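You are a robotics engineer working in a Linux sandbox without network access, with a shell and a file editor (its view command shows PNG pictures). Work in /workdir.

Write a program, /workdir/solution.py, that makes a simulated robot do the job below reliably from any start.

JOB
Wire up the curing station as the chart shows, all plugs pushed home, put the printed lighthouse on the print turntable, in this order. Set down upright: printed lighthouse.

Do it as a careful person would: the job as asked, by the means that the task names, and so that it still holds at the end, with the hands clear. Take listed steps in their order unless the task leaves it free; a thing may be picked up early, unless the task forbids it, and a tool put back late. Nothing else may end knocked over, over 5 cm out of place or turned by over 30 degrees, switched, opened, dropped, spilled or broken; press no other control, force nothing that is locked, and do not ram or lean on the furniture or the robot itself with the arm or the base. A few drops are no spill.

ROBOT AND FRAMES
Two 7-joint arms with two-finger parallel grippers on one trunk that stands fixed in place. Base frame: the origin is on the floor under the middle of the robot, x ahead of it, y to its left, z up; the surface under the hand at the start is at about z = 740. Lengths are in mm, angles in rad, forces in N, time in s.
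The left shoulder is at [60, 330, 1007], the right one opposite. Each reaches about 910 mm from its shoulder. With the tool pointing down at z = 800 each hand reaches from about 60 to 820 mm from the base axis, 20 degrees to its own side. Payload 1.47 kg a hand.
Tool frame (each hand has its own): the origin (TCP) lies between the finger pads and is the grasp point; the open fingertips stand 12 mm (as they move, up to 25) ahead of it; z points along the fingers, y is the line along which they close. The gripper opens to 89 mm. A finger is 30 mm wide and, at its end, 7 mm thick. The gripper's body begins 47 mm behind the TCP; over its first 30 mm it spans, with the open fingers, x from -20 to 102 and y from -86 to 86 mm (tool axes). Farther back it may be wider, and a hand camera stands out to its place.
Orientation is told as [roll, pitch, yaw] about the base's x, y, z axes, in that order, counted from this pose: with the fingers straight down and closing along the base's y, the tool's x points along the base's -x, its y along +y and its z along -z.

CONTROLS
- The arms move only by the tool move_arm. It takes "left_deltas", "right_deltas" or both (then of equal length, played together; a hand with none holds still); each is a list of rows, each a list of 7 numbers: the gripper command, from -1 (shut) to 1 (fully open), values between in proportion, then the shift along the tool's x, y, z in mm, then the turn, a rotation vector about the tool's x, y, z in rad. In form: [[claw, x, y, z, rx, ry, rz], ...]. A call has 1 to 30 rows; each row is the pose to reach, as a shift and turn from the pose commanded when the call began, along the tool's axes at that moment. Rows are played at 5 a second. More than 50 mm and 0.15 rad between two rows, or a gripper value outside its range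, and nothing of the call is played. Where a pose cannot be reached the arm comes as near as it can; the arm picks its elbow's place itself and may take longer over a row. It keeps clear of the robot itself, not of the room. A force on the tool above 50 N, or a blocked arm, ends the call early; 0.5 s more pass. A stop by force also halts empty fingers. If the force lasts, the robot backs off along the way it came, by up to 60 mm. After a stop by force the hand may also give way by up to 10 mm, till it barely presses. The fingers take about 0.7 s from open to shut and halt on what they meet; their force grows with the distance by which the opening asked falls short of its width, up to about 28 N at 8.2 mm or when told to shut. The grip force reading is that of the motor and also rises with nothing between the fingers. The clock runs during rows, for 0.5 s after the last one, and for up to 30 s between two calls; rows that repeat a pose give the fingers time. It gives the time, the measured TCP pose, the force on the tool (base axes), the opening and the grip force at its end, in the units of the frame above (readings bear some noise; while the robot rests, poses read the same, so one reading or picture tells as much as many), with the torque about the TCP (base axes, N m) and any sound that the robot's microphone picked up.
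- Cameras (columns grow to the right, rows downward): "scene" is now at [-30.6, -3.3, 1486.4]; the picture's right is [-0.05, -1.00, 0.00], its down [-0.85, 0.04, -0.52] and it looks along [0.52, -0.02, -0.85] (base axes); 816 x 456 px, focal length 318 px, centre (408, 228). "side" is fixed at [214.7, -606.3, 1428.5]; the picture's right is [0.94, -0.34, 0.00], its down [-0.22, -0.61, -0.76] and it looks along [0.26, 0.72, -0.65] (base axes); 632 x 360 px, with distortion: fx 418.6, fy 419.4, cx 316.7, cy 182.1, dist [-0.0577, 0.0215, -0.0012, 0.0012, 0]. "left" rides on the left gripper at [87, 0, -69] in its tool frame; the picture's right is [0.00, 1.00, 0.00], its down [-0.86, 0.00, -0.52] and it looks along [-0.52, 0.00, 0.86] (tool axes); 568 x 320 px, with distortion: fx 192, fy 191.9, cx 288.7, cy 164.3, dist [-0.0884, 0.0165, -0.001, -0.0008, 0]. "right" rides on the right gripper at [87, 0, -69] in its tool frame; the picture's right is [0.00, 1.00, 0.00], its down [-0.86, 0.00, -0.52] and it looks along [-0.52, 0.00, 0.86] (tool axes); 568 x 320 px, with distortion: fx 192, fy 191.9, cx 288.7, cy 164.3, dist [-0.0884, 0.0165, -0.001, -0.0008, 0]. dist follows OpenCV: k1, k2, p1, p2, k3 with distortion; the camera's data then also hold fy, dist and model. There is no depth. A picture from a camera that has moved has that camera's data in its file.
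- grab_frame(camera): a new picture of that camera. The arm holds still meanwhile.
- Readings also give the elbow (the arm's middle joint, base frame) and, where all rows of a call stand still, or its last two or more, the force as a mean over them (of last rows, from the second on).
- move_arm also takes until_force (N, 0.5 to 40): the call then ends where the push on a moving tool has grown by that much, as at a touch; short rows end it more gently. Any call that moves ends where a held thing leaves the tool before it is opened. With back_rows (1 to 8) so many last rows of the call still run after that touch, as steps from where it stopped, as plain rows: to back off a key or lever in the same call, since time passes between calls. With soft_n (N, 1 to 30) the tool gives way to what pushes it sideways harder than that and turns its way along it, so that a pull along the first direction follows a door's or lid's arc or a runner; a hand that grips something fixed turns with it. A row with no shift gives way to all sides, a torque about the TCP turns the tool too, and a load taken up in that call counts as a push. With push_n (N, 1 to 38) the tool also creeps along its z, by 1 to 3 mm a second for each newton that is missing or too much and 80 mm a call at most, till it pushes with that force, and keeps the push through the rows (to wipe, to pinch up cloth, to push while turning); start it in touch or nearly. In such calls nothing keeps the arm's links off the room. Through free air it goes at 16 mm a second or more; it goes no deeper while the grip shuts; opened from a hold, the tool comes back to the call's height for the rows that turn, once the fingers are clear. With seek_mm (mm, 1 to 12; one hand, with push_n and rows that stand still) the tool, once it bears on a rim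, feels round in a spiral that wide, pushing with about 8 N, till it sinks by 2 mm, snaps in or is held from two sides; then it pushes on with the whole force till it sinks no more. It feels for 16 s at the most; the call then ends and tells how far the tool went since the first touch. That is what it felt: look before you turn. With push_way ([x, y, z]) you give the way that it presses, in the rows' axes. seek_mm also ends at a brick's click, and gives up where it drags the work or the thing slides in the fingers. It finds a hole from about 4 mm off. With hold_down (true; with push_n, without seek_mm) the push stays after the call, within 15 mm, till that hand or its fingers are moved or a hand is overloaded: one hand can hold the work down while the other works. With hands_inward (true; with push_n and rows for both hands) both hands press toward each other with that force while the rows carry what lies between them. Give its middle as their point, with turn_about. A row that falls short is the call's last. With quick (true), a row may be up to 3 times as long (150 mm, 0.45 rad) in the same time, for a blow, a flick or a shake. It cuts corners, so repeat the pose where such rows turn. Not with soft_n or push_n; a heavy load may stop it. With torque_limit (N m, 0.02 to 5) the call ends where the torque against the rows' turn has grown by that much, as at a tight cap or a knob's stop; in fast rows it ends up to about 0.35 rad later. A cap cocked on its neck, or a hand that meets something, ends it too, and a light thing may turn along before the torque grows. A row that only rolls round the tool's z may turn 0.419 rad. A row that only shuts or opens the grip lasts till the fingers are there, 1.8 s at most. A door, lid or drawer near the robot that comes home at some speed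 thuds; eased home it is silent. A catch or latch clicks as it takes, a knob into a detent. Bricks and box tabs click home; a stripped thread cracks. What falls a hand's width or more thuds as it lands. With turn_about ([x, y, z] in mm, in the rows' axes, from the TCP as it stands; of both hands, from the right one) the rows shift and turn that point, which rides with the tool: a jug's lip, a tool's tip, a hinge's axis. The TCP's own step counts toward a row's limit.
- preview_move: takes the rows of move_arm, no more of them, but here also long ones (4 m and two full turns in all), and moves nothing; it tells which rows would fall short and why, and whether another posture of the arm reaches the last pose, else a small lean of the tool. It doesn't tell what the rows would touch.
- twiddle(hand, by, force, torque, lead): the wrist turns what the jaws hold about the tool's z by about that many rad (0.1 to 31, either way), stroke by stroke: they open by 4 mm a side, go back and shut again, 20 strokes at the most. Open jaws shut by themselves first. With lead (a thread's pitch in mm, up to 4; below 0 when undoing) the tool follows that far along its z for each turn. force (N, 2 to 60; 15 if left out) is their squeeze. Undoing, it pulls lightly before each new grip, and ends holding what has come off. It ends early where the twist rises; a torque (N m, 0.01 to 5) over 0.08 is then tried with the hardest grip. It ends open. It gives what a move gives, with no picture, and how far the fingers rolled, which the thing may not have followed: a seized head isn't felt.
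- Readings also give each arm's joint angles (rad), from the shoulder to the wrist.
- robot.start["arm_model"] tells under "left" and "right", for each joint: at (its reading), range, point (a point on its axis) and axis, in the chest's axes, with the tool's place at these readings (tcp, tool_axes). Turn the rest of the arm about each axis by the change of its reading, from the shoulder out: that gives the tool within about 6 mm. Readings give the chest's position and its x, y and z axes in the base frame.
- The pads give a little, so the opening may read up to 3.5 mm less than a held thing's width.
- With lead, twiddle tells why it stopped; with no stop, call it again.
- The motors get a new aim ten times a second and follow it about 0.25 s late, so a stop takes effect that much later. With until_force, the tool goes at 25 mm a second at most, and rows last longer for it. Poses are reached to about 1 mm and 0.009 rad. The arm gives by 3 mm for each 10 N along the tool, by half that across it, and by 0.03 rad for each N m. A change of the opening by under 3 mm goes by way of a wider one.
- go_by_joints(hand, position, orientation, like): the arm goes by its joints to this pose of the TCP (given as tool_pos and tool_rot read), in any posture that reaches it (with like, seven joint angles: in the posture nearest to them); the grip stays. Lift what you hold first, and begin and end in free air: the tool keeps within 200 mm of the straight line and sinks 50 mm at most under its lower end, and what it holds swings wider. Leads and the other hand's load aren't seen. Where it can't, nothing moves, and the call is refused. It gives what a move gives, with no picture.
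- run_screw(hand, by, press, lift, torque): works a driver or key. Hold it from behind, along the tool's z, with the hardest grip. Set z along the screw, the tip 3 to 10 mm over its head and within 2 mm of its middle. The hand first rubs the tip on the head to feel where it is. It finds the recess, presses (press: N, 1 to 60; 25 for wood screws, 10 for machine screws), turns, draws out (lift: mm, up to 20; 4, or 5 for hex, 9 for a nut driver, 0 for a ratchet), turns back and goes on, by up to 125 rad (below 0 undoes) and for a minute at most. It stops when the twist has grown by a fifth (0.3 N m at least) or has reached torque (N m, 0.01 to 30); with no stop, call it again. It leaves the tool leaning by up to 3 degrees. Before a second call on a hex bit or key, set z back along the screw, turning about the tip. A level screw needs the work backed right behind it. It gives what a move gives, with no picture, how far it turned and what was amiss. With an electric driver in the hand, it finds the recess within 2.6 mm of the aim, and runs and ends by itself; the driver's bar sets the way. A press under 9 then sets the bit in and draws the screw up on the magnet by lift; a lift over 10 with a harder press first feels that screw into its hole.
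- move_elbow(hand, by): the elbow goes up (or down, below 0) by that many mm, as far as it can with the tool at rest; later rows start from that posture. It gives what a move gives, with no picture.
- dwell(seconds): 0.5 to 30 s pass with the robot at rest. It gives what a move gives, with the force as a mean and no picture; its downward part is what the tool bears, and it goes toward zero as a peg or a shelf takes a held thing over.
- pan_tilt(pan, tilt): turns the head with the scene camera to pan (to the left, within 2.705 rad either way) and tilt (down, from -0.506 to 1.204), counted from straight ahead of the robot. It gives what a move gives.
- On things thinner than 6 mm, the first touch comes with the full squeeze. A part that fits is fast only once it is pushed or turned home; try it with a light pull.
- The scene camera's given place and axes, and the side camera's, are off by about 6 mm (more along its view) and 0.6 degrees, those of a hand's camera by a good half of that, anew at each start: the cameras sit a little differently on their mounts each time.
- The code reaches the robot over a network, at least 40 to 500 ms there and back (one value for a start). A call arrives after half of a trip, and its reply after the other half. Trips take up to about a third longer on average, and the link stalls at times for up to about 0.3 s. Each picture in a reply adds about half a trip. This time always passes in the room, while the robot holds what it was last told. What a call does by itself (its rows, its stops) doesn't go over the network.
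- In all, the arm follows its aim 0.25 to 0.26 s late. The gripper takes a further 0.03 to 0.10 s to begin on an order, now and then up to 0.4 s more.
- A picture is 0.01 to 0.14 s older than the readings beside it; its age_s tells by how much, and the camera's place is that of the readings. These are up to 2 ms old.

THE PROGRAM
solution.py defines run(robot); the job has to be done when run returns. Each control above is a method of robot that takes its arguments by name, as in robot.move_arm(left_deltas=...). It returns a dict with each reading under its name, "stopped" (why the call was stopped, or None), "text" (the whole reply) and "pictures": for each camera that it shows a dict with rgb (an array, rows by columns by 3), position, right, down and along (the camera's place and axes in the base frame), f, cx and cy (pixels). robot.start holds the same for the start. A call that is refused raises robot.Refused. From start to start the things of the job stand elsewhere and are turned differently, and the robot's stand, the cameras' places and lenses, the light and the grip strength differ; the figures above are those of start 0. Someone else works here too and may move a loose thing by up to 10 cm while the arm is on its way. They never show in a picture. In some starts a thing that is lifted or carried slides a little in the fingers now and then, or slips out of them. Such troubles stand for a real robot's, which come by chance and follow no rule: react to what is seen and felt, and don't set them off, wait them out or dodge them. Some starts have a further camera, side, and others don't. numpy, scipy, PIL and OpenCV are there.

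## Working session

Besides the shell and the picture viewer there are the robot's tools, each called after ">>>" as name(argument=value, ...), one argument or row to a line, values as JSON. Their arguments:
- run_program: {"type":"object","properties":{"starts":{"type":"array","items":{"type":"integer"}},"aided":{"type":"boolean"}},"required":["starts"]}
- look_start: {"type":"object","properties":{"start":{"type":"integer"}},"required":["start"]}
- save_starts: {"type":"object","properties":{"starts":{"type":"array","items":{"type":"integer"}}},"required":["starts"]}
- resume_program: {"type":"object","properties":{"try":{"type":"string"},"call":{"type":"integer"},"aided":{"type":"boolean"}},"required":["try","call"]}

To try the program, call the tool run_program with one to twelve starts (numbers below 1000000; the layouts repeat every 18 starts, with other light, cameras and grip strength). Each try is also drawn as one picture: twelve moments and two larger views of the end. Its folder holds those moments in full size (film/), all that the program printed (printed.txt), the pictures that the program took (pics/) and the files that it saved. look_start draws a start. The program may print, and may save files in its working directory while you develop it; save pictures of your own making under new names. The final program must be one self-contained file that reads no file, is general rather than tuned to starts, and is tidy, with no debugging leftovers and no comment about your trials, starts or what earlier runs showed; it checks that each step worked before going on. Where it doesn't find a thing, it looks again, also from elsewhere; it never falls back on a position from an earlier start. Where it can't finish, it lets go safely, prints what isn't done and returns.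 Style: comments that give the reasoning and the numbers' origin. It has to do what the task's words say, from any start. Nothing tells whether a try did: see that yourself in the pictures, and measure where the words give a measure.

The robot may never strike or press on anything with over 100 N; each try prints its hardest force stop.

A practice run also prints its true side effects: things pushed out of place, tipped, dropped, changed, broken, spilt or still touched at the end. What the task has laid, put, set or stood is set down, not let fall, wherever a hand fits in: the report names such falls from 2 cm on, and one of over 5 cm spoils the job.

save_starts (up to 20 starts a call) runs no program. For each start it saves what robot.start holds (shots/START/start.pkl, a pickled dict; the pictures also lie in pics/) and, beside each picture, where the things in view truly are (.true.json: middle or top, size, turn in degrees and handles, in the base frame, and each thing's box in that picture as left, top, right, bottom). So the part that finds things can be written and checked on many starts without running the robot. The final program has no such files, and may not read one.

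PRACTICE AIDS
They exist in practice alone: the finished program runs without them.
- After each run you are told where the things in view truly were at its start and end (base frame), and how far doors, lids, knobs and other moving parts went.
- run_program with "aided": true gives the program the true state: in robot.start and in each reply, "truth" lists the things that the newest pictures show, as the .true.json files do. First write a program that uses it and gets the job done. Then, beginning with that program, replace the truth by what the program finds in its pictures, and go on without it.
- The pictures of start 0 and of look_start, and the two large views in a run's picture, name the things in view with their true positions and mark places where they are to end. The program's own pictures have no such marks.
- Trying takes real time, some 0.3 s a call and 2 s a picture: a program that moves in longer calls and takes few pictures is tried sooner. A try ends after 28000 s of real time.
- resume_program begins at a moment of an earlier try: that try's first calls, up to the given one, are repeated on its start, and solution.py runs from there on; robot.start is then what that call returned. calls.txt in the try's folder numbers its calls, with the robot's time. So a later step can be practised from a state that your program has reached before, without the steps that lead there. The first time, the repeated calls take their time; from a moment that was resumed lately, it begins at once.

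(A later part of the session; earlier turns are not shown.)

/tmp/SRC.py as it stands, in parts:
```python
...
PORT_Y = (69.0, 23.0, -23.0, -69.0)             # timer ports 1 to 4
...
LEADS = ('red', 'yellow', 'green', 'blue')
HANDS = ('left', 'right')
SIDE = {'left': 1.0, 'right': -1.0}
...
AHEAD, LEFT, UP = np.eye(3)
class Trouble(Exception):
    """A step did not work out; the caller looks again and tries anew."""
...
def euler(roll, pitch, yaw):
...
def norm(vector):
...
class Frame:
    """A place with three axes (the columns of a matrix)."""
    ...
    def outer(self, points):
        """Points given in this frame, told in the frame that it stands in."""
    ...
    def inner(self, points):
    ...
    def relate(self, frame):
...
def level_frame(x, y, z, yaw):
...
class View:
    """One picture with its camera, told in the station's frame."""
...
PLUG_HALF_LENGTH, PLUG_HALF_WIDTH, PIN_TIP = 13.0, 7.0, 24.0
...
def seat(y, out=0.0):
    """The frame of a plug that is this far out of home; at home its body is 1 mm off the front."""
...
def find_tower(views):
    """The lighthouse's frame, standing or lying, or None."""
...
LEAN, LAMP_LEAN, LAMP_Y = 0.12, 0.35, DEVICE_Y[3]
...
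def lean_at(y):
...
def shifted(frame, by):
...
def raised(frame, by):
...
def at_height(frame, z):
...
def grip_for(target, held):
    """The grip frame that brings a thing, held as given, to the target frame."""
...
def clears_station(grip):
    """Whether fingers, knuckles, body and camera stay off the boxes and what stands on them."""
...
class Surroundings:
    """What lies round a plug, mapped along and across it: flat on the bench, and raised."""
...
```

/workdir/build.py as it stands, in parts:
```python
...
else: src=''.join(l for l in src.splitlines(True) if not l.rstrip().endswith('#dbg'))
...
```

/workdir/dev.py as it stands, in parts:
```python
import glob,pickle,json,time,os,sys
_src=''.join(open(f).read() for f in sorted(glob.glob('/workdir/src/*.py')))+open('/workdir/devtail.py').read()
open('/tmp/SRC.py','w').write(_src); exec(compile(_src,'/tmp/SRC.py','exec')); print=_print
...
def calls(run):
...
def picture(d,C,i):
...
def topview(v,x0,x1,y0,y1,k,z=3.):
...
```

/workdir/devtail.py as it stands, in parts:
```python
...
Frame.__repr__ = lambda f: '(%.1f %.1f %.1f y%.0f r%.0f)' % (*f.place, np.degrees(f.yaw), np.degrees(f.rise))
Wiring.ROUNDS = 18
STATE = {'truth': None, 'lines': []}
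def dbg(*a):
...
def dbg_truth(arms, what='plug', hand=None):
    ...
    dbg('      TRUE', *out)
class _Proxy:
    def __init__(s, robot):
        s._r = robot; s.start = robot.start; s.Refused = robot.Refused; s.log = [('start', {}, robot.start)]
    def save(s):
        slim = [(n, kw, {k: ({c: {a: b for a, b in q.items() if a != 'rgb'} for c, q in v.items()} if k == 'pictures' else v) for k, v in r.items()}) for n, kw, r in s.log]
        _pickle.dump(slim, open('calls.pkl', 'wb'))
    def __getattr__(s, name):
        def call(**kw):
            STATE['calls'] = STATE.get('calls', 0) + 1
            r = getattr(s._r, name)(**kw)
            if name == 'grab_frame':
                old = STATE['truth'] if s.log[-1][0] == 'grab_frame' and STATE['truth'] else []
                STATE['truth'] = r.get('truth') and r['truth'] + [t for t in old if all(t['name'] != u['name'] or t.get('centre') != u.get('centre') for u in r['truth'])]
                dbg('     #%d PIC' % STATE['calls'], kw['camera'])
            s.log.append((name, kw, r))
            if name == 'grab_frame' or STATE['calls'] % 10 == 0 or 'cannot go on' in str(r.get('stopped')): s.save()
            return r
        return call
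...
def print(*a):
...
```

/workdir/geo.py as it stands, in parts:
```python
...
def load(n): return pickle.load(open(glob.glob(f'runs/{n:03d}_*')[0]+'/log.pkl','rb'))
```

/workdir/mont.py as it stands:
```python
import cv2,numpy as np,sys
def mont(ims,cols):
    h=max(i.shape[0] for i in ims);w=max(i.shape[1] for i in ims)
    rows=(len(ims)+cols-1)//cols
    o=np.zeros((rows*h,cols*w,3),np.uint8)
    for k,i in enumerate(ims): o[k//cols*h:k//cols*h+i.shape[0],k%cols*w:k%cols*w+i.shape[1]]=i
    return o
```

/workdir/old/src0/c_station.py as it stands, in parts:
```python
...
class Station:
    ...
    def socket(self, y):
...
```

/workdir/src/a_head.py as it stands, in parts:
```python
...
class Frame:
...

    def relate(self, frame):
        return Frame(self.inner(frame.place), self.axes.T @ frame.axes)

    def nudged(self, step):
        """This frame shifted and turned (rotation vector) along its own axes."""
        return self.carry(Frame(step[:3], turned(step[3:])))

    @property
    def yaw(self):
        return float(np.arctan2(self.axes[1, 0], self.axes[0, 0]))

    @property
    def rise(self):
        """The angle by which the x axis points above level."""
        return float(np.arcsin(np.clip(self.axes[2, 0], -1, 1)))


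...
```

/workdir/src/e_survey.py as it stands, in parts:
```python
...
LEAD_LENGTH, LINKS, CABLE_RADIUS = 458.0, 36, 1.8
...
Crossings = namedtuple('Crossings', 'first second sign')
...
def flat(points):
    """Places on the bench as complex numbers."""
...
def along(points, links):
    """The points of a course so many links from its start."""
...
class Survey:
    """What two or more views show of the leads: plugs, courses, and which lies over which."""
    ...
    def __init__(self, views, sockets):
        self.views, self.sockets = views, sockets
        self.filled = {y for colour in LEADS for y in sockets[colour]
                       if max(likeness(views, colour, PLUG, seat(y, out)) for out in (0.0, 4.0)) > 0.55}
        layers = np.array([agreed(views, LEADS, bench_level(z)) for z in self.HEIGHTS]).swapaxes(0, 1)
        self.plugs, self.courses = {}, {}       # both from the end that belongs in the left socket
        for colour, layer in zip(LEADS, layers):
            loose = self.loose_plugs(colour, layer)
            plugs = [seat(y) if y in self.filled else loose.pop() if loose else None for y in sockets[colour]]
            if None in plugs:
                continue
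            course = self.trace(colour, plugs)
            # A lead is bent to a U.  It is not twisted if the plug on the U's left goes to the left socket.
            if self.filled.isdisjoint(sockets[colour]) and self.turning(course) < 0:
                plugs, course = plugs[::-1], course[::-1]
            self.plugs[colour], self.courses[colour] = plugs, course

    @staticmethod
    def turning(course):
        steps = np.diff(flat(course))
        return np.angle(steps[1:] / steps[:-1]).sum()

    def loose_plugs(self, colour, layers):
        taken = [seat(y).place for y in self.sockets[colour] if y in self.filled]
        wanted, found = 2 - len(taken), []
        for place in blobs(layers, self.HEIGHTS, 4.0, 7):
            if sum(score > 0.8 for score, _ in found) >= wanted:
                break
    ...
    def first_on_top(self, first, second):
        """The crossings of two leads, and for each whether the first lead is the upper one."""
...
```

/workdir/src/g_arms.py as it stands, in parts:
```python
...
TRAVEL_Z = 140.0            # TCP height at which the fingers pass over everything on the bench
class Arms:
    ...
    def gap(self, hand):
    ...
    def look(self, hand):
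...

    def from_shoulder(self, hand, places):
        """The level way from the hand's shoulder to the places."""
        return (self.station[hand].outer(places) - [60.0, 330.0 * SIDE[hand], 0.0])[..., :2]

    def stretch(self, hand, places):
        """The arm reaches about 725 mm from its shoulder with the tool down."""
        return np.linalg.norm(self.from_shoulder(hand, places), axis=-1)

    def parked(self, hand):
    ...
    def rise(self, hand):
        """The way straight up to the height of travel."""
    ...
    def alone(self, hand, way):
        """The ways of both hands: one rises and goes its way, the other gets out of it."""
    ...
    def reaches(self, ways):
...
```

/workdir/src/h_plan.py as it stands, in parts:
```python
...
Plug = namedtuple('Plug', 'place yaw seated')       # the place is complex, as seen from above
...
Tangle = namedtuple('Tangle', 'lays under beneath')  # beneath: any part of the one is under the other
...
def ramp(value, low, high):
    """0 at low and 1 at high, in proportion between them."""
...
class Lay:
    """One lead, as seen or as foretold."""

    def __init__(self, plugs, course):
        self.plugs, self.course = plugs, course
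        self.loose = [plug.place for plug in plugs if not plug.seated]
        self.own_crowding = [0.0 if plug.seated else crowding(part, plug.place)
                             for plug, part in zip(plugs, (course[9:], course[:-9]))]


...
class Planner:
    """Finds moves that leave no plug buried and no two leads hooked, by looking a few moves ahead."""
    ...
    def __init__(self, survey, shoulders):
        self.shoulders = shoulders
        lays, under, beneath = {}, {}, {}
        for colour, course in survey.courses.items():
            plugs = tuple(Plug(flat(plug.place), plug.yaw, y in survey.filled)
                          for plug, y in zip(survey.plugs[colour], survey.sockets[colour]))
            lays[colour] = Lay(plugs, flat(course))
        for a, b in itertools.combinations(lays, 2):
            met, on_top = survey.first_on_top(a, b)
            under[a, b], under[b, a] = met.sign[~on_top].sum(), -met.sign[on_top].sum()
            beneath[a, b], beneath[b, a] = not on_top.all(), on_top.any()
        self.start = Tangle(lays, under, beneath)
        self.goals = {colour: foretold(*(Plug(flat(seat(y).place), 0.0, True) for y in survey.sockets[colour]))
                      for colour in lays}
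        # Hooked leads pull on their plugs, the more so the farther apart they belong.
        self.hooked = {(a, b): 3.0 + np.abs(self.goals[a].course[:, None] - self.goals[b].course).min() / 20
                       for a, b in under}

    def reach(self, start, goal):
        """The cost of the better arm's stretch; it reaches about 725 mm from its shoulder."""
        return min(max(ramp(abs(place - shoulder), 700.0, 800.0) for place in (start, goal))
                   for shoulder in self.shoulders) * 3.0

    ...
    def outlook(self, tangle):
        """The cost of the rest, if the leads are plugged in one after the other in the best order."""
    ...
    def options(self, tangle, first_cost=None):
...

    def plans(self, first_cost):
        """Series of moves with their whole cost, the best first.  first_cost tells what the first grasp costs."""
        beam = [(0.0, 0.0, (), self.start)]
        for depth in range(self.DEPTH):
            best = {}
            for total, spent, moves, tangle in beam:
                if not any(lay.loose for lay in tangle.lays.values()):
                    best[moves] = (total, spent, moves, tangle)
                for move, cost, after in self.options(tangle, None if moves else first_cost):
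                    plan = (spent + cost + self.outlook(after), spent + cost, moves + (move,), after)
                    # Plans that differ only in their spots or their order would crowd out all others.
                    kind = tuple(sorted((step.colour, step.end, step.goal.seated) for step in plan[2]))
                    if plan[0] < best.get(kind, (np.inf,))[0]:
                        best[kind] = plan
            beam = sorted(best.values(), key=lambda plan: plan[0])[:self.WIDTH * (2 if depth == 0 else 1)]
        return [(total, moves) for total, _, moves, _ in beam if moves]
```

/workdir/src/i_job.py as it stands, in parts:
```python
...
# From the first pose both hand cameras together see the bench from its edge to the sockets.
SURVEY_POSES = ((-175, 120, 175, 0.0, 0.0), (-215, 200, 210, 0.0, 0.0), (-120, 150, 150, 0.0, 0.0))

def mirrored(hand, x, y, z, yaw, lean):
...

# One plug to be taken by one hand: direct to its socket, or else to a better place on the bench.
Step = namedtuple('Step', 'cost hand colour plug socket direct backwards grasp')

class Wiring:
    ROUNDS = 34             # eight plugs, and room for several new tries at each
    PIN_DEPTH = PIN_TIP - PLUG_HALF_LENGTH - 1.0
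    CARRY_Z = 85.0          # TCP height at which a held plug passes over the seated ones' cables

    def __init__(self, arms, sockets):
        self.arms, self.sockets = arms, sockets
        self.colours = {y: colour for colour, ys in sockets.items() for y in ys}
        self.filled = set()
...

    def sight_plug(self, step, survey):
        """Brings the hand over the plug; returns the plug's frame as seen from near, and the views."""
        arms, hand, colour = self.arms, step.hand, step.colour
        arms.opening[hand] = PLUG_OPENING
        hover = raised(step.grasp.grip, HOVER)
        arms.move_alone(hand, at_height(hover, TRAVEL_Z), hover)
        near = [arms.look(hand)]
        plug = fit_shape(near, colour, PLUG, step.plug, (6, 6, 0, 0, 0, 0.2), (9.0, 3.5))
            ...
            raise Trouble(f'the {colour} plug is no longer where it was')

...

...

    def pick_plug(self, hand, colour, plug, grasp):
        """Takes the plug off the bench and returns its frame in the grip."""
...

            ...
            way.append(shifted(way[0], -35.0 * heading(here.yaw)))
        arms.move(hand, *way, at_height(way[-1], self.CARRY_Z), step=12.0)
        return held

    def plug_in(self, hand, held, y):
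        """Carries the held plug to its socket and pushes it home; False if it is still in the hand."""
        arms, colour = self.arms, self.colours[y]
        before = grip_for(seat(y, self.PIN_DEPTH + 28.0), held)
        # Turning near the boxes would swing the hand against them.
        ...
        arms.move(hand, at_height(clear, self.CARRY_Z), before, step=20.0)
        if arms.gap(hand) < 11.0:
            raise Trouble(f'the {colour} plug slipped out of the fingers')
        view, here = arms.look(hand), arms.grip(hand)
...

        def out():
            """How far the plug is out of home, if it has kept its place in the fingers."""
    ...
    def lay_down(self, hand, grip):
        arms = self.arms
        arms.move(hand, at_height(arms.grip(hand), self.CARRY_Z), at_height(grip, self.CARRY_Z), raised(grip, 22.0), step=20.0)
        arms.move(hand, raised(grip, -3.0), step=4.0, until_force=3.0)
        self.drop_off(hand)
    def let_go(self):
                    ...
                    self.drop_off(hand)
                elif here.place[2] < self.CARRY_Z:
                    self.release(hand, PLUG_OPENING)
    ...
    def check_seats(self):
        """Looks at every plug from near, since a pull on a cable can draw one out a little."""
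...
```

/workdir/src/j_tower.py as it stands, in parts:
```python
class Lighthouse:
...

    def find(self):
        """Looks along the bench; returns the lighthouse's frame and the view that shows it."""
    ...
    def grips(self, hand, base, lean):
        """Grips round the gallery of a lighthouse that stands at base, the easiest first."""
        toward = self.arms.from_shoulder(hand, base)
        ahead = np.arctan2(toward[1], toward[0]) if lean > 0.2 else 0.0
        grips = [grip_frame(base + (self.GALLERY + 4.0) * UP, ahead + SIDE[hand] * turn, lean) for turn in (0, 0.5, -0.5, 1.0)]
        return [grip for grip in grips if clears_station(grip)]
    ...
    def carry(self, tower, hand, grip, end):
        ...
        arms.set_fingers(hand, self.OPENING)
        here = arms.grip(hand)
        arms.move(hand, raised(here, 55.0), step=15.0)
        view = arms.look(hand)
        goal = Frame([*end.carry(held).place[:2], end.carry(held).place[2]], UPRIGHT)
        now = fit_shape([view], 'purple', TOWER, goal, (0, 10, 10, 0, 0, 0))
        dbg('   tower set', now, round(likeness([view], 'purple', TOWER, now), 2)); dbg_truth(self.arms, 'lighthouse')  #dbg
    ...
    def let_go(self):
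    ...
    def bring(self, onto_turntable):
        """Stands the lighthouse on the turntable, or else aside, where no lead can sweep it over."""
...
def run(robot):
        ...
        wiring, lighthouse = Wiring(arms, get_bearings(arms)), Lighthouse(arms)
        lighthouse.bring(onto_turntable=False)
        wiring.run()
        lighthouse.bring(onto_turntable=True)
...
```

View /workdir/v/s.png

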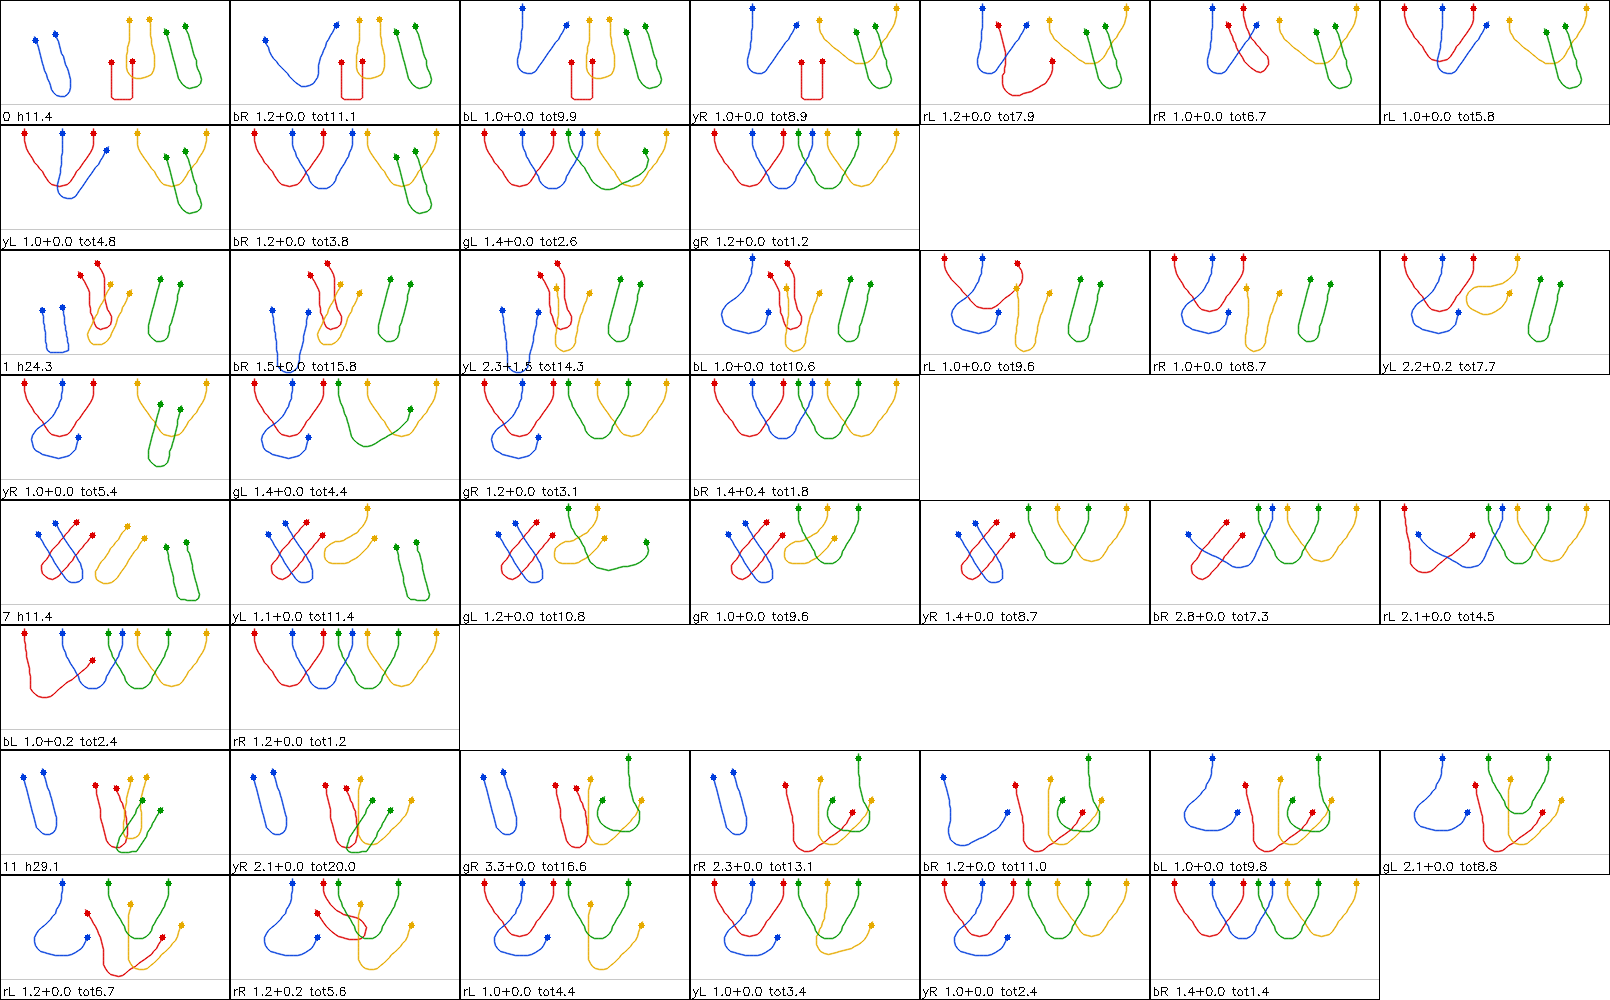

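```bash
cd /workdir; python3 - <<'EOF'
import re
s=open('src/i_job.py').read()
a=s.index("# One plug to be taken by one hand"); b=s.index("    def sight_plug(")
s=s[:a]+'''# How a move is made: the plug as it lies, the hand, and whether that takes it with the pin towards the camera.
Step = namedtuple('Step', 'cost move plug hand backwards grasp')


def frame_of(plug):
    """A planned plug's frame: on the bench, or just before its socket."""
    if plug.seated:
        return seat(plug.place.imag, Wiring.PIN_DEPTH + 28.0)
    return level_frame(plug.place.real, plug.place.imag, PLUG_HALF_WIDTH, plug.yaw)


class Wiring:
    ROUNDS = 36             # a dozen moves, and room for new tries at each
    PIN_DEPTH = PIN_TIP - PLUG_HALF_LENGTH - 1.0
    LOW, HIGH = 62.0, 200.0     # a carried plug: just over the seated ones, and with its whole cable in the air
    SPAN = 280.0            # from plug to plug; beyond that the cable begins to pull
    TENSION = 4.0           # N; a lead that slides freely needs far less

    def __init__(self, arms, sockets):
        self.arms, self.sockets = arms, sockets
        self.colours = {y: colour for colour, ys in sockets.items() for y in ys}
        self.filled = set()
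        self.tries = []         # colour and place of each plug that has been reached for

    def missing(self):
        return [f'the {colour} lead\\'s {"timer" if y in PORT_Y else "device"} end'
                for y, colour in self.colours.items() if y not in self.filled]

    def run(self, lighthouse):
        looks = 0
        for _ in range(self.ROUNDS):
            try:
                survey = self.survey(SURVEY_POSES[looks % len(SURVEY_POSES)])
                if not self.missing():
                    if self.check_seats():
                        return
                elif lighthouse.in_the_way(survey.views):
                    lighthouse.bring(onto_turntable=False)
                elif len(survey.courses) < len(LEADS) and looks < len(SURVEY_POSES) - 1:
                    looks += 1          # a plug is hidden; if it is from everywhere, the others may uncover it
                else:
                    looks += 1
                    planner = Planner(survey, self.arms.shoulders)
                    step = self.choose(survey, planner)
                    looks = 0
                    self.take_step(step, survey, planner)
            except Trouble as trouble:
                print(f'Trying anew: {trouble}.')
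                self.let_go()
        raise Trouble('the wiring does not come right')

    def survey(self, pose):
        arms = self.arms
        arms.opening.update(left=0.0, right=0.0)        # shut fingers hide the least
        for hand in sorted(HANDS, key=lambda hand: SIDE[hand] * arms.grip(hand).place[1]):
            arms.move(hand, *arms.rise(hand), mirrored(hand, *pose))    # first the hand that is nearer the other's side
        if max(map(arms.gap, HANDS)) > 2.0:
            raise Trouble('a lead hangs in the fingers')
        survey = Survey([arms.look(hand) for hand in HANDS], self.sockets)
        dbg_survey(self.arms, survey)  #dbg
        self.filled = survey.filled
        return survey

    # ------------------------------------------------------------ which plug next
    def choose(self, survey, planner):
        """The first step of the best plan that an arm can make."""
        arms, barred = self.arms, set()

        @functools.lru_cache(None)
        def surroundings(colour, end):
            return Surroundings(survey.views, survey.plugs[colour][end])

        @functools.lru_cache(None)
        def takings(colour, end, lean):
            """The ways of taking a plug: cost, hand, backwards, grasp."""
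            plug, found = survey.plugs[colour][end], []
            tries = sum(name == colour and norm(place - plug.place) < 25 for name, place in self.tries)
            for backwards in (False, True):
                grasp = surroundings(colour, end).grasp(lean, backwards)
                for hand in HANDS:
                    # The wrist turns little inward; the long way round twists the lead.
                    awkward = 3.0 * ramp(-SIDE[hand] * grasp.grip.yaw, 0.6, 1.6) + 4.0 * backwards
                    found.append((grasp.cost + awkward + 1.5 * tries, hand, backwards, grasp))
            dbg('   option', colour, end, lean, 'grasp', round(found[0][3].cost, 2), 'tries', tries)  #dbg
            return found

        def best_step(move):
            plug, goal = survey.plugs[move.colour][move.end], frame_of(move.goal)
            steps = []
            for cost, hand, backwards, grasp in takings(move.colour, move.end, lean_for(move.goal)):
                stretch = arms.stretch(hand, [plug.place, goal.place]).max()
                if (backwards and move.goal.seated or (hand, backwards, move) in barred
                        or (hand, backwards, move.colour, move.end) in barred):
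                    cost = np.inf
                steps.append(Step(cost + stretch / 5000 + 6.0 * ramp(stretch, 700, 900), move, plug, hand, backwards, grasp))
            return min(steps, key=lambda step: step.cost)

        for _ in range(12):
            moves = planner.plan(lambda move: best_step(move).cost)
            if not moves:
                break
            step = best_step(moves[0])
            grip = step.grasp.grip
            way = [at_height(grip, TRAVEL_Z), step.grasp.entry, grip]
            goal = seat(step.move.goal.place.imag, -3.0) if step.move.goal.seated else frame_of(step.move.goal)
            onward = [grip_for(frame, grip.relate(step.plug)) for frame in self.flight(survey, step.move, step.plug) + [goal]]
            if clears_station(onward[-2]) and arms.reaches(arms.alone(step.hand, way + onward)):
                return step
            whole = not arms.reaches(arms.alone(step.hand, way))
            barred.add((step.hand, step.backwards, *(step.move[:2] if whole else [step.move])))
        raise Trouble('no plug can be taken as things are seen from here')

    def flight(self, survey, move, start):
        """The frames through which a plug is carried, up to just before or over its goal.

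        Lifted high and drawn back, it peels its cable off the bench and lets it down anew, on top of
        all else.  But a cable that lies under another would lift that, so then the plug stays low.
        """
        other, goal = survey.plugs[move.colour][1 - move.end].place, frame_of(move.goal)
        free = survey.free_length(move.colour, move.end)
        peeled = free == LEAD_LENGTH
        # Turning near the boxes would swing the hand against them.
        last = shifted(goal, -20.0 * AHEAD) if move.goal.seated else goal
        frames = []
        for frame in (start, last):
            z = self.HIGH if peeled else np.clip(0.5 * free, self.LOW, 110.0)
            back = min(0.35 * z * peeled, max(frame.place[0] + 240.0, 0.0))
            frame = shifted(Frame(frame.place, euler(0.0, 0.0, frame.yaw)), -back * AHEAD)
            room = np.sqrt(max(self.SPAN ** 2 - norm((frame.place - other)[:2]) ** 2, 0.0))
            frames.append(at_height(frame, np.clip(other[2] + room, self.LOW, z)))
        return frames + ([raised(last, 20.0), goal] if move.goal.seated else [raised(goal, 22.0)])

    # ------------------------------------------------------------ one plug
    def take_step(self, step, survey, planner):
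        arms, move, hand = self.arms, step.move, step.hand
        dbg_step(step, planner, survey)  #dbg
        self.tries.append((move.colour, step.plug.place))
        plug, views = self.sight_plug(step, survey)
        grasp = Surroundings(views, plug).grasp(lean_for(move.goal), step.backwards)
        if not np.isfinite(grasp.cost):
            raise Trouble(f'the {move.colour} plug lies too near the boxes')
        dbg('   grasp', round(grasp.cost, 2), grasp.opening, plug.relate(grasp.entry), 'covered', grasp.covered)  #dbg
        held = self.pick_plug(hand, move.colour, plug, grasp)
        flight = [grip_for(frame, held) for frame in self.flight(survey, move, plug)]
        if arms.move(hand, *flight, step=25.0, until_force=self.TENSION):
            print(f'The {move.colour} lead is caught.')
            self.lay_down(hand, grasp.grip)
        elif not move.goal.seated:
            self.lay_down(hand, grip_for(frame_of(move.goal), held))
        elif not self.plug_in(hand, held, move.goal.place.imag):
            self.lay_down(hand, grip_for(frame_of(planner.spot_instead(move)), held))

'''+s[b:]
s=s.replace("arms, hand, colour = self.arms, step.hand, step.colour","arms, hand, colour = self.arms, step.hand, step.move.colour")
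s=s.replace("""        arms.move(hand, *way, at_height(way[-1], self.CARRY_Z), step=12.0)
""","""        arms.move(hand, *way, raised(way[-1], 20.0), step=12.0)
""")
a=s.index("        before = grip_for(seat(y, self.PIN_DEPTH + 28.0), held)"); b=s.index("        if arms.gap(hand) < 11.0:\n            raise Trouble(f'the {colour} plug slipped")
s=s[:a]+s[b:]
s=s.replace('"""Carries the held plug to its socket and pushes it home; False if it is still in the hand."""','"""Pushes the plug that is held before its socket home; False if it is still in the hand."""')
s=s.replace("""        arms.move(hand, at_height(arms.grip(hand), self.CARRY_Z), at_height(grip, self.CARRY_Z), raised(grip, 22.0), step=20.0)
""","""        here = arms.grip(hand)
        if norm((here.place - grip.place)[:2]) > 10.0:
            z = max(here.place[2], grip.place[2] + self.LOW)
            arms.move(hand, at_height(here, z), at_height(grip, z), raised(grip, 22.0), step=20.0)
""")
s=s.replace("elif here.place[2] < self.CARRY_Z:","elif here.place[2] < 85.0:")
s=s.replace("SURVEY_POSES = ((-175, 120, 175, 0.0, 0.0), (-215, 200, 210, 0.0, 0.0), (-120, 150, 150, 0.0, 0.0))","SURVEY_POSES = ((-200, 120, 175, 0.0, 0.0), (-235, 200, 210, 0.0, 0.0), (-140, 160, 150, 0.0, 0.0))")
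s=s.replace('''class Wiring:''','''def lean_for(plug):
    return lean_at(plug.place.imag) if plug.seated else LEAN


class Wiring:''')
open('src/i_job.py','w').write(s)

s=open('src/e_survey.py').read()
s=s.replace("""            self.plugs[colour], self.courses[colour] = plugs, course
""","""            self.plugs[colour], self.courses[colour] = plugs, course
        self.below = {}         # for each two leads, the crossings at which the first is the lower one
        for a, b in itertools.combinations(self.courses, 2):
            met, top = self.first_on_top(a, b)
            self.below[a, b] = Crossings(met.first[~top], met.second[~top], met.sign[~top])
            self.below[b, a] = Crossings(met.second[top], met.first[top], -met.sign[top])

    def free_length(self, colour, end):
        \"\"\"How far it is along a lead from one end to where it first passes under another.\"\"\"
        links = [abs(link - end * LINKS) for (lower, _), met in self.below.items() if lower == colour for link in met.first]
        return LEAD_LENGTH * (min(links, default=LINKS) / LINKS)
""")
open('src/e_survey.py','w').write(s)

s=open('src/h_plan.py').read()
s=s.replace("""        lays, under, beneath = {}, {}, {}
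""","""        lays = {}
""")
a=s.index("        for a, b in itertools.combinations(lays, 2):"); b=s.index("        self.goals = ")
s=s[:a]+"""        self.start = Tangle(lays, {pair: met.sign.sum() for pair, met in survey.below.items()},
                            {pair: met.sign.size > 0 for pair, met in survey.below.items()})
"""+s[b:]
s=s.replace("for a, b in under}","for a, b in survey.below}")
s=s.replace('''    def plans(self, first_cost):
        """Series of moves with their whole cost, the best first.  first_cost tells what the first grasp costs."""''','''    def spot_instead(self, move):
        """Where on the bench to lay a plug that has not gone into its socket."""
        return min(((cost + self.outlook(after) + abs(other.goal.place - move.goal.place) / 200, other.goal)
                    for other, cost, after in self.options(self.start) if other[:2] == move[:2] and not other.goal.seated),
                   key=lambda pair: pair[0], default=(0.0, Plug(move.goal.place - 90.0, 0.0, False)))[1]

    def plan(self, first_cost):
        """The best series of moves; first_cost tells what the grasp for a first move costs."""''')
s=s.replace("        return [(total, moves) for total, _, moves, _ in beam if moves]","        dbg_plan(beam)  #dbg\n        return beam[0][2] if beam else ()")
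s=s.replace("""for shoulder in self.shoulders) * 3.0""","""for shoulder in self.shoulders.values()) * 3.0""")
open('src/h_plan.py','w').write(s)

s=open('src/g_arms.py').read()
s=s.replace('''    def from_shoulder(self, hand, places):
        """The level way from the hand's shoulder to the places."""
        return (self.station[hand].outer(places) - [60.0, 330.0 * SIDE[hand], 0.0])[..., :2]

    def stretch(self, hand, places):
        """The arm reaches about 725 mm from its shoulder with the tool down."""
        return np.linalg.norm(self.from_shoulder(hand, places), axis=-1)
''','''    @property
    def shoulders(self):
        return {hand: flat(self.station[hand].inner([60.0, 330.0 * SIDE[hand], 0.0])) for hand in HANDS}

    def stretch(self, hand, places):
        """The level distance from the shoulder; the arm reaches about 725 mm with the tool down."""
        return np.abs(flat(np.array(places)) - self.shoulders[hand])
''')
open('src/g_arms.py','w').write(s)

s=open('src/j_tower.py').read()
s=s.replace("""        toward = self.arms.from_shoulder(hand, base)
        ahead = np.arctan2(toward[1], toward[0]) if lean > 0.2 else 0.0
""","""        ahead = np.angle(flat(base) - self.arms.shoulders[hand]) if lean > 0.2 else 0.0
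""")
s=s.replace('''    def find(self):''','''    def in_the_way(self, views):
        """Whether it is where a lead or a hand could sweep it over."""
        tower = find_tower(views)
        return tower is not None and tower.place[1] < self.ASIDE

    def find(self):''')
s=s.replace("""        lighthouse.bring(onto_turntable=False)
        wiring.run()""","""        wiring.run(lighthouse)""")
open('src/j_tower.py','w').write(s)

s=open('devtail.py').read()
s=s.replace("Wiring.ROUNDS = 18","Wiring.ROUNDS = 24")
s=s.replace("class _Proxy:",'''def _short(m): return m.colour[0] + 'LR'[m.end] + ('' if m.goal.seated else '(%d,%d)' % (m.goal.place.real, m.goal.place.imag))
def dbg_plan(beam):
    for total, spent, moves, _ in beam[:1]: dbg('   plan %.1f' % total, *map(_short, moves))
def dbg_survey(arms, survey):
    dbg('SURVEY filled', sorted(survey.filled), 'under', {a[0] + b[0]: [int(s) for s in m.sign] for (a, b), m in survey.below.items() if m.sign.size}); dbg_truth(arms)
    STATE.setdefault('surveys', []).append(dict(call=STATE.get('calls'), courses=survey.courses, below={k: tuple(m) for k, m in survey.below.items()},
        plugs={c: [(p.place, p.axes) for p in ps] for c, ps in survey.plugs.items()}, filled=survey.filled, sockets=survey.sockets,
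        station={h: (f.place, f.axes) for h, f in arms.station.items()}, mount=arms.mount))
    _pickle.dump(STATE['surveys'], open('surveys.pkl', 'wb'))
def dbg_step(step, planner, survey):
    m = step.move; cost, after = planner.after(planner.start, m)
    dbg('STEP', step.hand, _short(m), step.plug, 'cost %.1f+%.1f' % (cost, step.cost), 'free %.0f' % survey.free_length(m.colour, m.end), 'BACKWARDS' * step.backwards)
    STATE['surveys'][-1].update(move=_short(m), colour=m.colour, foretold=after.lays[m.colour].course, free=survey.free_length(m.colour, m.end))
    _pickle.dump(STATE['surveys'], open('surveys.pkl', 'wb'))
class _Proxy:''')
open('devtail.py','w').write(s)
EOF
cat >> dev.py <<'EOF'
BGR={'red':(0,0,160),'yellow':(0,140,200),'green':(0,110,0),'blue':(160,0,0)}
def rviews(run,k):
    d,C=calls(run); S=pickle.load(open(d+'/surveys.pkl','rb'))[k]; V=[]
    for i in (S['call']-1,S['call']):
        h,p=picture(d,C,i); V.append(View(p,Frame(*S['station'][h]),S['mount'][h]))
    return V,S
def story(run,ks=None,k=2.0,cols=4,box=(-350,0,-340,420)):
    d,C=calls(run); A=pickle.load(open(d+'/surveys.pkl','rb')); out=[]
    px=lambda z:np.round(np.stack([(box[3]-np.imag(z))/k,(box[1]-np.real(z))/k],-1)).astype(np.int32)
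    for n in ks or range(len(A)):
        V,S=rviews(run,n); ims=[topview(v,*box,k,2.) for v in V]; h=int(box[3]/k)
        im=np.concatenate([ims[0][:,:h],ims[1][:,h:]],1); im=(im*.7+70).astype(np.uint8)
        for c,P in S['courses'].items(): cv2.polylines(im,[px(flat(P))],False,BGR[c],1,cv2.LINE_AA)
        for (a,b),m in S['below'].items():
            for s in m[0]: cv2.circle(im,tuple(px(flat(along(S['courses'][a],s)))),4,BGR[b],2)
        if n and 'foretold' in A[n-1]:
            for q in px(A[n-1]['foretold']): cv2.circle(im,tuple(q),1,(0,0,0),-1)
        cv2.putText(im,f"{n} #{S['call']} next {S.get('move','')} {'' if S.get('free',458)>457 else int(S['free'])}",(3,im.shape[0]-5),0,.5,(255,0,255),1); out.append(im)
    cv2.imwrite('/workdir/v/s.png',mont(out,cols))
EOF
python3 build.py dev
```

```text
1718 lines
```

>>> run_program(
  starts=[0,1,7,11],
  aided=true,
)

```text
start 0: the program ran to its end; ended at 541 s after 258 calls; force stops 0; side effects: none; picture: runs/013_start0/film.png
truly, at the start (base frame, mm): red lead middle [275.0, -8.0, 742.0]; red plug middle [391.0, 28.0, 747.0], turned -89.0 degrees; red plug middle [392.0, -38.0, 747.0], turned -89.0 degrees; green lead middle [388.0, -211.0, 743.0]; green plug middle [490.0, -147.0, 747.0], turned -74.0 degrees; green plug middle [509.0, -210.0, 747.0], turned -74.0 degrees; blue lead middle [364.0, 202.0, 743.0]; blue plug middle [465.0, 269.0, 747.0], turned -72.0 degrees; blue plug middle [485.0, 206.0, 747.0], turned -72.0 degrees; yellow lead middle [415.0, -64.0, 745.0]; yellow plug middle [529.0, -29.0, 747.0], turned -89.0 degrees; yellow plug middle [531.0, -95.0, 747.0], turned -89.0 degrees; printed lighthouse middle [326.0, 312.0, 770.0], turned -150.0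 degrees; print turntable top [625.0, -155.0, 816.0], turned -90.0 degrees; enamel pot middle [328.0, 480.0, 761.0], turned -90.0 degrees; long mould wall middle [461.0, -445.0, 773.0], turned -90.0 degrees
truly, at the end (base frame, mm): red lead middle [467.0, 193.0, 757.0]; red plug middle [569.0, 305.0, 776.0], turned -90.0 degrees; red plug middle [569.0, 84.0, 776.0], turned -90.0 degrees; green lead middle [479.0, -87.0, 753.0]; green plug middle [569.0, 38.0, 776.0], turned -90.0 degrees; green plug middle [564.0, -243.0, 747.0], turned -141.0 degrees; blue lead middle [463.0, 87.0, 756.0]; blue plug middle [569.0, 185.0, 776.0], turned -90.0 degrees; blue plug middle [569.0, -8.0, 776.0], turned -90.0 degrees; yellow lead middle [467.0, -162.0, 755.0]; yellow plug middle [568.0, -54.0, 775.0], turned -90.0 degrees; yellow plug middle [569.0, -275.0, 776.0], turned -90.0 degrees; printed lighthouse middle [384.0, 404.0, 770.0], turned -151.0 degrees; print turntable top [625.0, -155.0, 816.0], turned -90.0 degrees; long mould wall middle [461.0, -445.0, 773.0], turned -90.0 degrees; short mould wall middle [415.0, -445.0, 773.0], turned -90.0 degrees
Trying anew: no plug can be taken as things are seen from here.
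Trying anew: no plug can be taken as things are seen from here.
Trying anew: no plug can be taken as things are seen from here.
Trying anew: no plug can be taken as things are seen from here.
Trying anew: no plug can be taken as things are seen from here.
Trying anew: no plug can be taken as things are seen from here.
Trying anew: no plug can be taken as things are seen from here.
Trying anew: no plug can be taken as things are seen from here.
Trying anew: no plug can be taken as things are seen from here.
Trying anew: no plug can be taken as things are seen from here.
Trying anew: no plug can be taken as things are seen from here.
Trying anew: no plug can be taken as things are seen from here.
Trying anew: no plug can be taken as things are seen from here.
Trying anew: no plug can be taken as things are seen from here.
Trying anew: no plug can be taken as things are seen from here.
Giving up: the wiring does not come right.
cpu 82 s, calls 259

start 1: the program ran to its end; ended at 614 s after 284 calls; force stops 0; side effects: none; picture: runs/013_start1/film.png
truly, at the start (base frame, mm): red lead middle [423.0, 17.0, 744.0]; red plug middle [514.0, 78.0, 747.0], turned -57.0 degrees; red plug middle [549.0, 23.0, 747.0], turned -57.0 degrees; green lead middle [379.0, -183.0, 743.0]; green plug middle [500.0, -179.0, 747.0], turned -104.0 degrees; green plug middle [484.0, -243.0, 747.0], turned -104.0 degrees; blue lead middle [287.0, 150.0, 743.0]; blue plug middle [397.0, 198.0, 747.0], turned -82.0 degrees; blue plug middle [406.0, 133.0, 747.0], turned -82.0 degrees; yellow lead middle [364.0, -1.0, 743.0]; yellow plug middle [483.0, -20.0, 747.0], turned -115.0 degrees; yellow plug middle [455.0, -80.0, 747.0], turned -115.0 degrees;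 printed lighthouse middle [501.0, 272.0, 770.0], turned -73.0 degrees; print turntable top [626.0, -205.0, 816.0], turned -90.0 degrees; short mould wall middle [415.0, -495.0, 773.0], turned -90.0 degrees; long mould wall middle [461.0, -495.0, 773.0], turned -90.0 degrees
truly, at the end (base frame, mm): red lead middle [469.0, 154.0, 758.0]; red plug middle [569.0, 255.0, 776.0], turned -90.0 degrees; red plug middle [569.0, 34.0, 776.0], turned -90.0 degrees; green lead middle [463.0, -107.0, 757.0]; green plug middle [569.0, -12.0, 776.0], turned -90.0 degrees; green plug middle [569.0, -205.0, 776.0], turned -90.0 degrees; blue lead middle [462.0, 40.0, 758.0]; blue plug middle [569.0, 135.0, 776.0], turned -90.0 degrees; blue plug middle [569.0, -58.0, 776.0], turned -90.0 degrees; yellow lead middle [467.0, -216.0, 758.0]; yellow plug middle [569.0, -104.0, 776.0], turned -90.0 degrees; yellow plug middle [569.0, -325.0, 776.0], turned -90.0 degrees; printed lighthouse middle [626.0, -204.0, 846.0], turned -121.0 degrees; print turntable top [626.0, -205.0, 816.0], turned -90.0 degrees; enamel pot middle [328.0, 430.0, 761.0], turned -90.0 degrees; short mould wall middle [369.0, -495.0, 773.0], turned -90.0 degrees
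Done.
cpu 80 s, calls 285

start 7: the program ran to its end; ended at 990 s after 459 calls; force stops 0; side effects: none; picture: runs/013_start7/film.png
truly, at the start (base frame, mm): red lead middle [362.0, 139.0, 744.0]; red plug middle [473.0, 92.0, 747.0], turned -129.0 degrees; red plug middle [431.0, 40.0, 747.0], turned -129.0 degrees; green lead middle [286.0, -257.0, 743.0]; green plug middle [391.0, -198.0, 747.0], turned -76.0 degrees; green plug middle [407.0, -262.0, 747.0], turned -76.0 degrees; blue lead middle [353.0, 124.0, 745.0]; blue plug middle [434.0, 211.0, 747.0], turned -59.0 degrees; blue plug middle [470.0, 158.0, 748.0], turned -58.0 degrees; yellow lead middle [346.0, -32.0, 743.0]; yellow plug middle [460.0, -72.0, 747.0], turned -126.0 degrees; yellow plug middle [421.0, -126.0, 747.0], turned -126.0 degrees; printed lighthouse middle [415.0, 328.0, 770.0], turned 93.0 degrees; print turntable top [576.0, -205.0, 816.0], turned -90.0 degrees; red tape gun middle [462.0, 449.0, 769.0], turned 10.0 degrees; enamel pot middle [278.0, 430.0, 761.0], turned -90.0 degrees
truly, at the end (base frame, mm): red lead middle [403.0, 64.0, 752.0]; red plug middle [510.0, 89.0, 748.0], turned -113.0 degrees; red plug middle [518.0, 34.0, 777.0], turned -90.0 degrees; green lead middle [418.0, -88.0, 760.0]; green plug middle [517.0, -11.0, 776.0], turned -91.0 degrees; green plug middle [519.0, -205.0, 776.0], turned -90.0 degrees; blue lead middle [432.0, 73.0, 770.0]; blue plug middle [519.0, 135.0, 776.0], turned -112.0 degrees; blue plug middle [402.0, 36.0, 747.0], turned 168.0 degrees; yellow lead middle [417.0, -213.0, 757.0]; yellow plug middle [519.0, -104.0, 776.0], turned -89.0 degrees; yellow plug middle [519.0, -325.0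, 776.0], turned -90.0 degrees; printed lighthouse middle [415.0, 328.0, 770.0], turned 93.0 degrees; print turntable top [576.0, -205.0, 816.0], turned -90.0 degrees; enamel pot middle [278.0, 430.0, 761.0], turned -90.0 degrees; wiring chart middle [775.0, -121.0, 873.0], turned -92.0 degrees
The red lead is caught.
The red lead is caught.
The red lead is caught.
The red lead is caught.
Trying anew: a lead hangs in the fingers.
Trying anew: the blue plug is no longer where it was.
Trying anew: the blue plug is no longer where it was.
Trying anew: the blue plug is no longer where it was.
The blue lead is caught.
The red plug has shifted in the fingers.
Giving up: the wiring does not come right.
cpu 141 s, calls 460

start 11: the program ran to its end; ended at 929 s after 460 calls; force stops 0; side effects: none; picture: runs/013_start11/film.png
truly, at the start (base frame, mm): red lead middle [312.0, -28.0, 744.0]; red plug middle [429.0, 30.0, 747.0], turned -79.0 degrees; red plug middle [420.0, -38.0, 747.0], turned -69.0 degrees; green lead middle [264.0, -92.0, 745.0]; green plug middle [382.0, -119.0, 747.0], turned -119.0 degrees; green plug middle [349.0, -178.0, 747.0], turned -122.0 degrees; blue lead middle [353.0, 197.0, 743.0]; blue plug middle [457.0, 259.0, 747.0], turned -75.0 degrees; blue plug middle [473.0, 195.0, 747.0], turned -75.0 degrees; yellow lead middle [340.0, -92.0, 754.0]; yellow plug middle [451.0, -84.0, 749.0], turned -102.0 degrees; yellow plug middle [457.0, -134.0, 750.0], turned -106.0 degrees; printed lighthouse middle [390.0, 290.0, 770.0], turned -68.0 degrees; print turntable top [576.0, -205.0, 816.0], turned -90.0 degrees; long mould wall middle [411.0, -495.0, 773.0], turned -90.0 degrees; long mould wall middle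 [457.0, -495.0, 773.0], turned -90.0 degrees
truly, at the end (base frame, mm): red lead middle [327.0, -22.0, 746.0]; red plug middle [419.0, 71.0, 747.0], turned -48.0 degrees; red plug middle [444.0, -59.0, 751.0], turned -106.0 degrees; green lead middle [413.0, -103.0, 758.0]; green plug middle [519.0, -12.0, 776.0], turned -90.0 degrees; green plug middle [519.0, -205.0, 776.0], turned -90.0 degrees; blue lead middle [369.0, 165.0, 751.0]; blue plug middle [519.0, 135.0, 776.0], turned -90.0 degrees; blue plug middle [349.0, 43.0, 747.0], turned -154.0 degrees; yellow lead middle [380.0, -80.0, 756.0]; yellow plug middle [493.0, 14.0, 753.0], turned -54.0 degrees; yellow plug middle [404.0, -229.0, 749.0], turned -144.0 degrees; printed lighthouse middle [333.0, 353.0, 770.0], turned -68.0 degrees; print turntable top [576.0, -205.0, 816.0], turned -90.0 degrees; short mould wall middle [365.0, -495.0, 773.0], turned -90.0 degrees; long mould wall middle [411.0, -495.0, 773.0], turned -90.0 degrees
Trying anew: the red plug is no longer where it was.
Trying anew: the green plug gives way before the fingers.
Trying anew: the green plug gives way before the fingers.
Trying anew: the fingers did not close on the green plug alone.
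Trying anew: the fingers did not close on the red plug alone.
Giving up: the wiring does not come right.
cpu 174 s, calls 461
```

```bash
cd /workdir; sed -i 's/or .Error. in l/or "Error" in l or l.startswith("   plan")/' brief.py; python3 brief.py 013_start0 | grep -v "^   T" | head -50; python3 -c "
from dev import *
story('013_start0',range(10))"; cp v/s.png v/a.png; python3 -c "
from dev import *
story('013_start1')"; cp v/s.png v/b.png
```

```text
25 SURVEY filled [] under {'ry': [-1]}
25    tower [((-257.4 298.5 -0 y0 r90), 0.89)]
27    tower [((-257.1 297.9 -0 y0 r90), 0.92)]
30    tower (-255.9 297.1 -0 y0 r90) 0.87
32    tower (-256.7 297.4 -0 y0 r90) 0.91
40    tower set (-198 389.3 -0 y0 r90) 0.89
44 SURVEY filled [] under {'ry': [-1]}
44    tower [((-199.3 390.1 -0 y0 r90), 0.93)]
44    plan 11.4 yR yL bR bL
44 STEP right yR (-51.6 -111.1 6.2 y3 r2) cost 1+0.1 free 458 
47    grasp 0 24 (-13.5 0 22.7 y-0 r20) covered False
57    home True depth -0.4
63 SURVEY filled [-290] under {'gy': [1, -1]}
63    tower [((-199.1 390.3 -0 y0 r90), 0.91)]
63    plan 10.4 bR yL bL rL(-70,120)
63 STEP left bR (-98.6 191.2 6.8 y17 r2) cost 2.1+0.1 free 458 
66    grasp 0 24 (-8 0 20.7 y-0 r7) covered False
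78    home True depth 1.2
84 SURVEY filled [-290, -23] under {'gy': [1, -1]}
84    tower [((-199.4 390.3 -0 y0 r90), 0.92)]
84    plan 8.3 bL yL rL(-70,120) rR
84 STEP left bL (-120.7 237.1 6.5 y64 r2) cost 1+0.1 free 458 
87    grasp 0 24 (-8 -0 20.7 y-0 r7) covered False
100    home True depth 0.6
106 SURVEY filled [-290, -23, 170] under {'gy': [1, -1]}
106    tower [((-199.3 390.4 -0 y0 r90), 0.92)]
106    plan 7.3 yL rL(-70,120) rR rL
106 STEP left yL (-66.4 -63.7 6.4 y45 r0) cost 1+0.1 free 458 
109    grasp 0 24 (-8 0 20.7 y-0 r7) covered False
119    home True depth 1
125 SURVEY filled [-290, -69, -23, 170] under {'gy': [1, -1]}
125    tower [((-199.2 390.6 -0 y0 r90), 0.92)]
125    plan 7 rL(-70,120) rR gL gR
125 STEP left rL(-70,120) (-192.2 12.7 7 y1 r1) cost 1.2+1.1 free 458 
128    grasp 1.05 24 (-35 0 24.1 y-0 r7) covered True
144 SURVEY filled [-290, -69, -23, 170] under {'br': [-1], 'gy': [1, -1]}
144    tower [((-199 390.3 -0 y0 r90), 0.93)]
144    plan 4.8 rR rL gL gR
144 STEP right rR (-175 -52.8 6.6 y-58 r1) cost 1+0.1 free 458 
147    grasp 0 24 (-8 0 20.7 y0 r7) covered False
157    home True depth 0.5
163 SURVEY filled [-290, -69, -23, 69, 170] under {'br': [-1, 1], 'gy': [1, -1]}
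163    tower [((-199.5 390.4 -0 y0 r90), 0.92)]
163    plan 3.9 gL rL gR
163 STEP right gL (-92.5 -161.9 6.6 y16 r1) cost 1.4+0.1 free 96 
166    grasp 0 24 (-8 0 20.7 y-0 r7) covered False
176    home True depth 0.7
182 SURVEY filled [-290, -69, -23, 23, 69, 170] under {'br': [-1, 1], 'yg': [1], 'bg': [-1]}
182    tower [((-199 390.5 -0 y0 r90), 0.92)]
182    plan 3.3 rL gR
```

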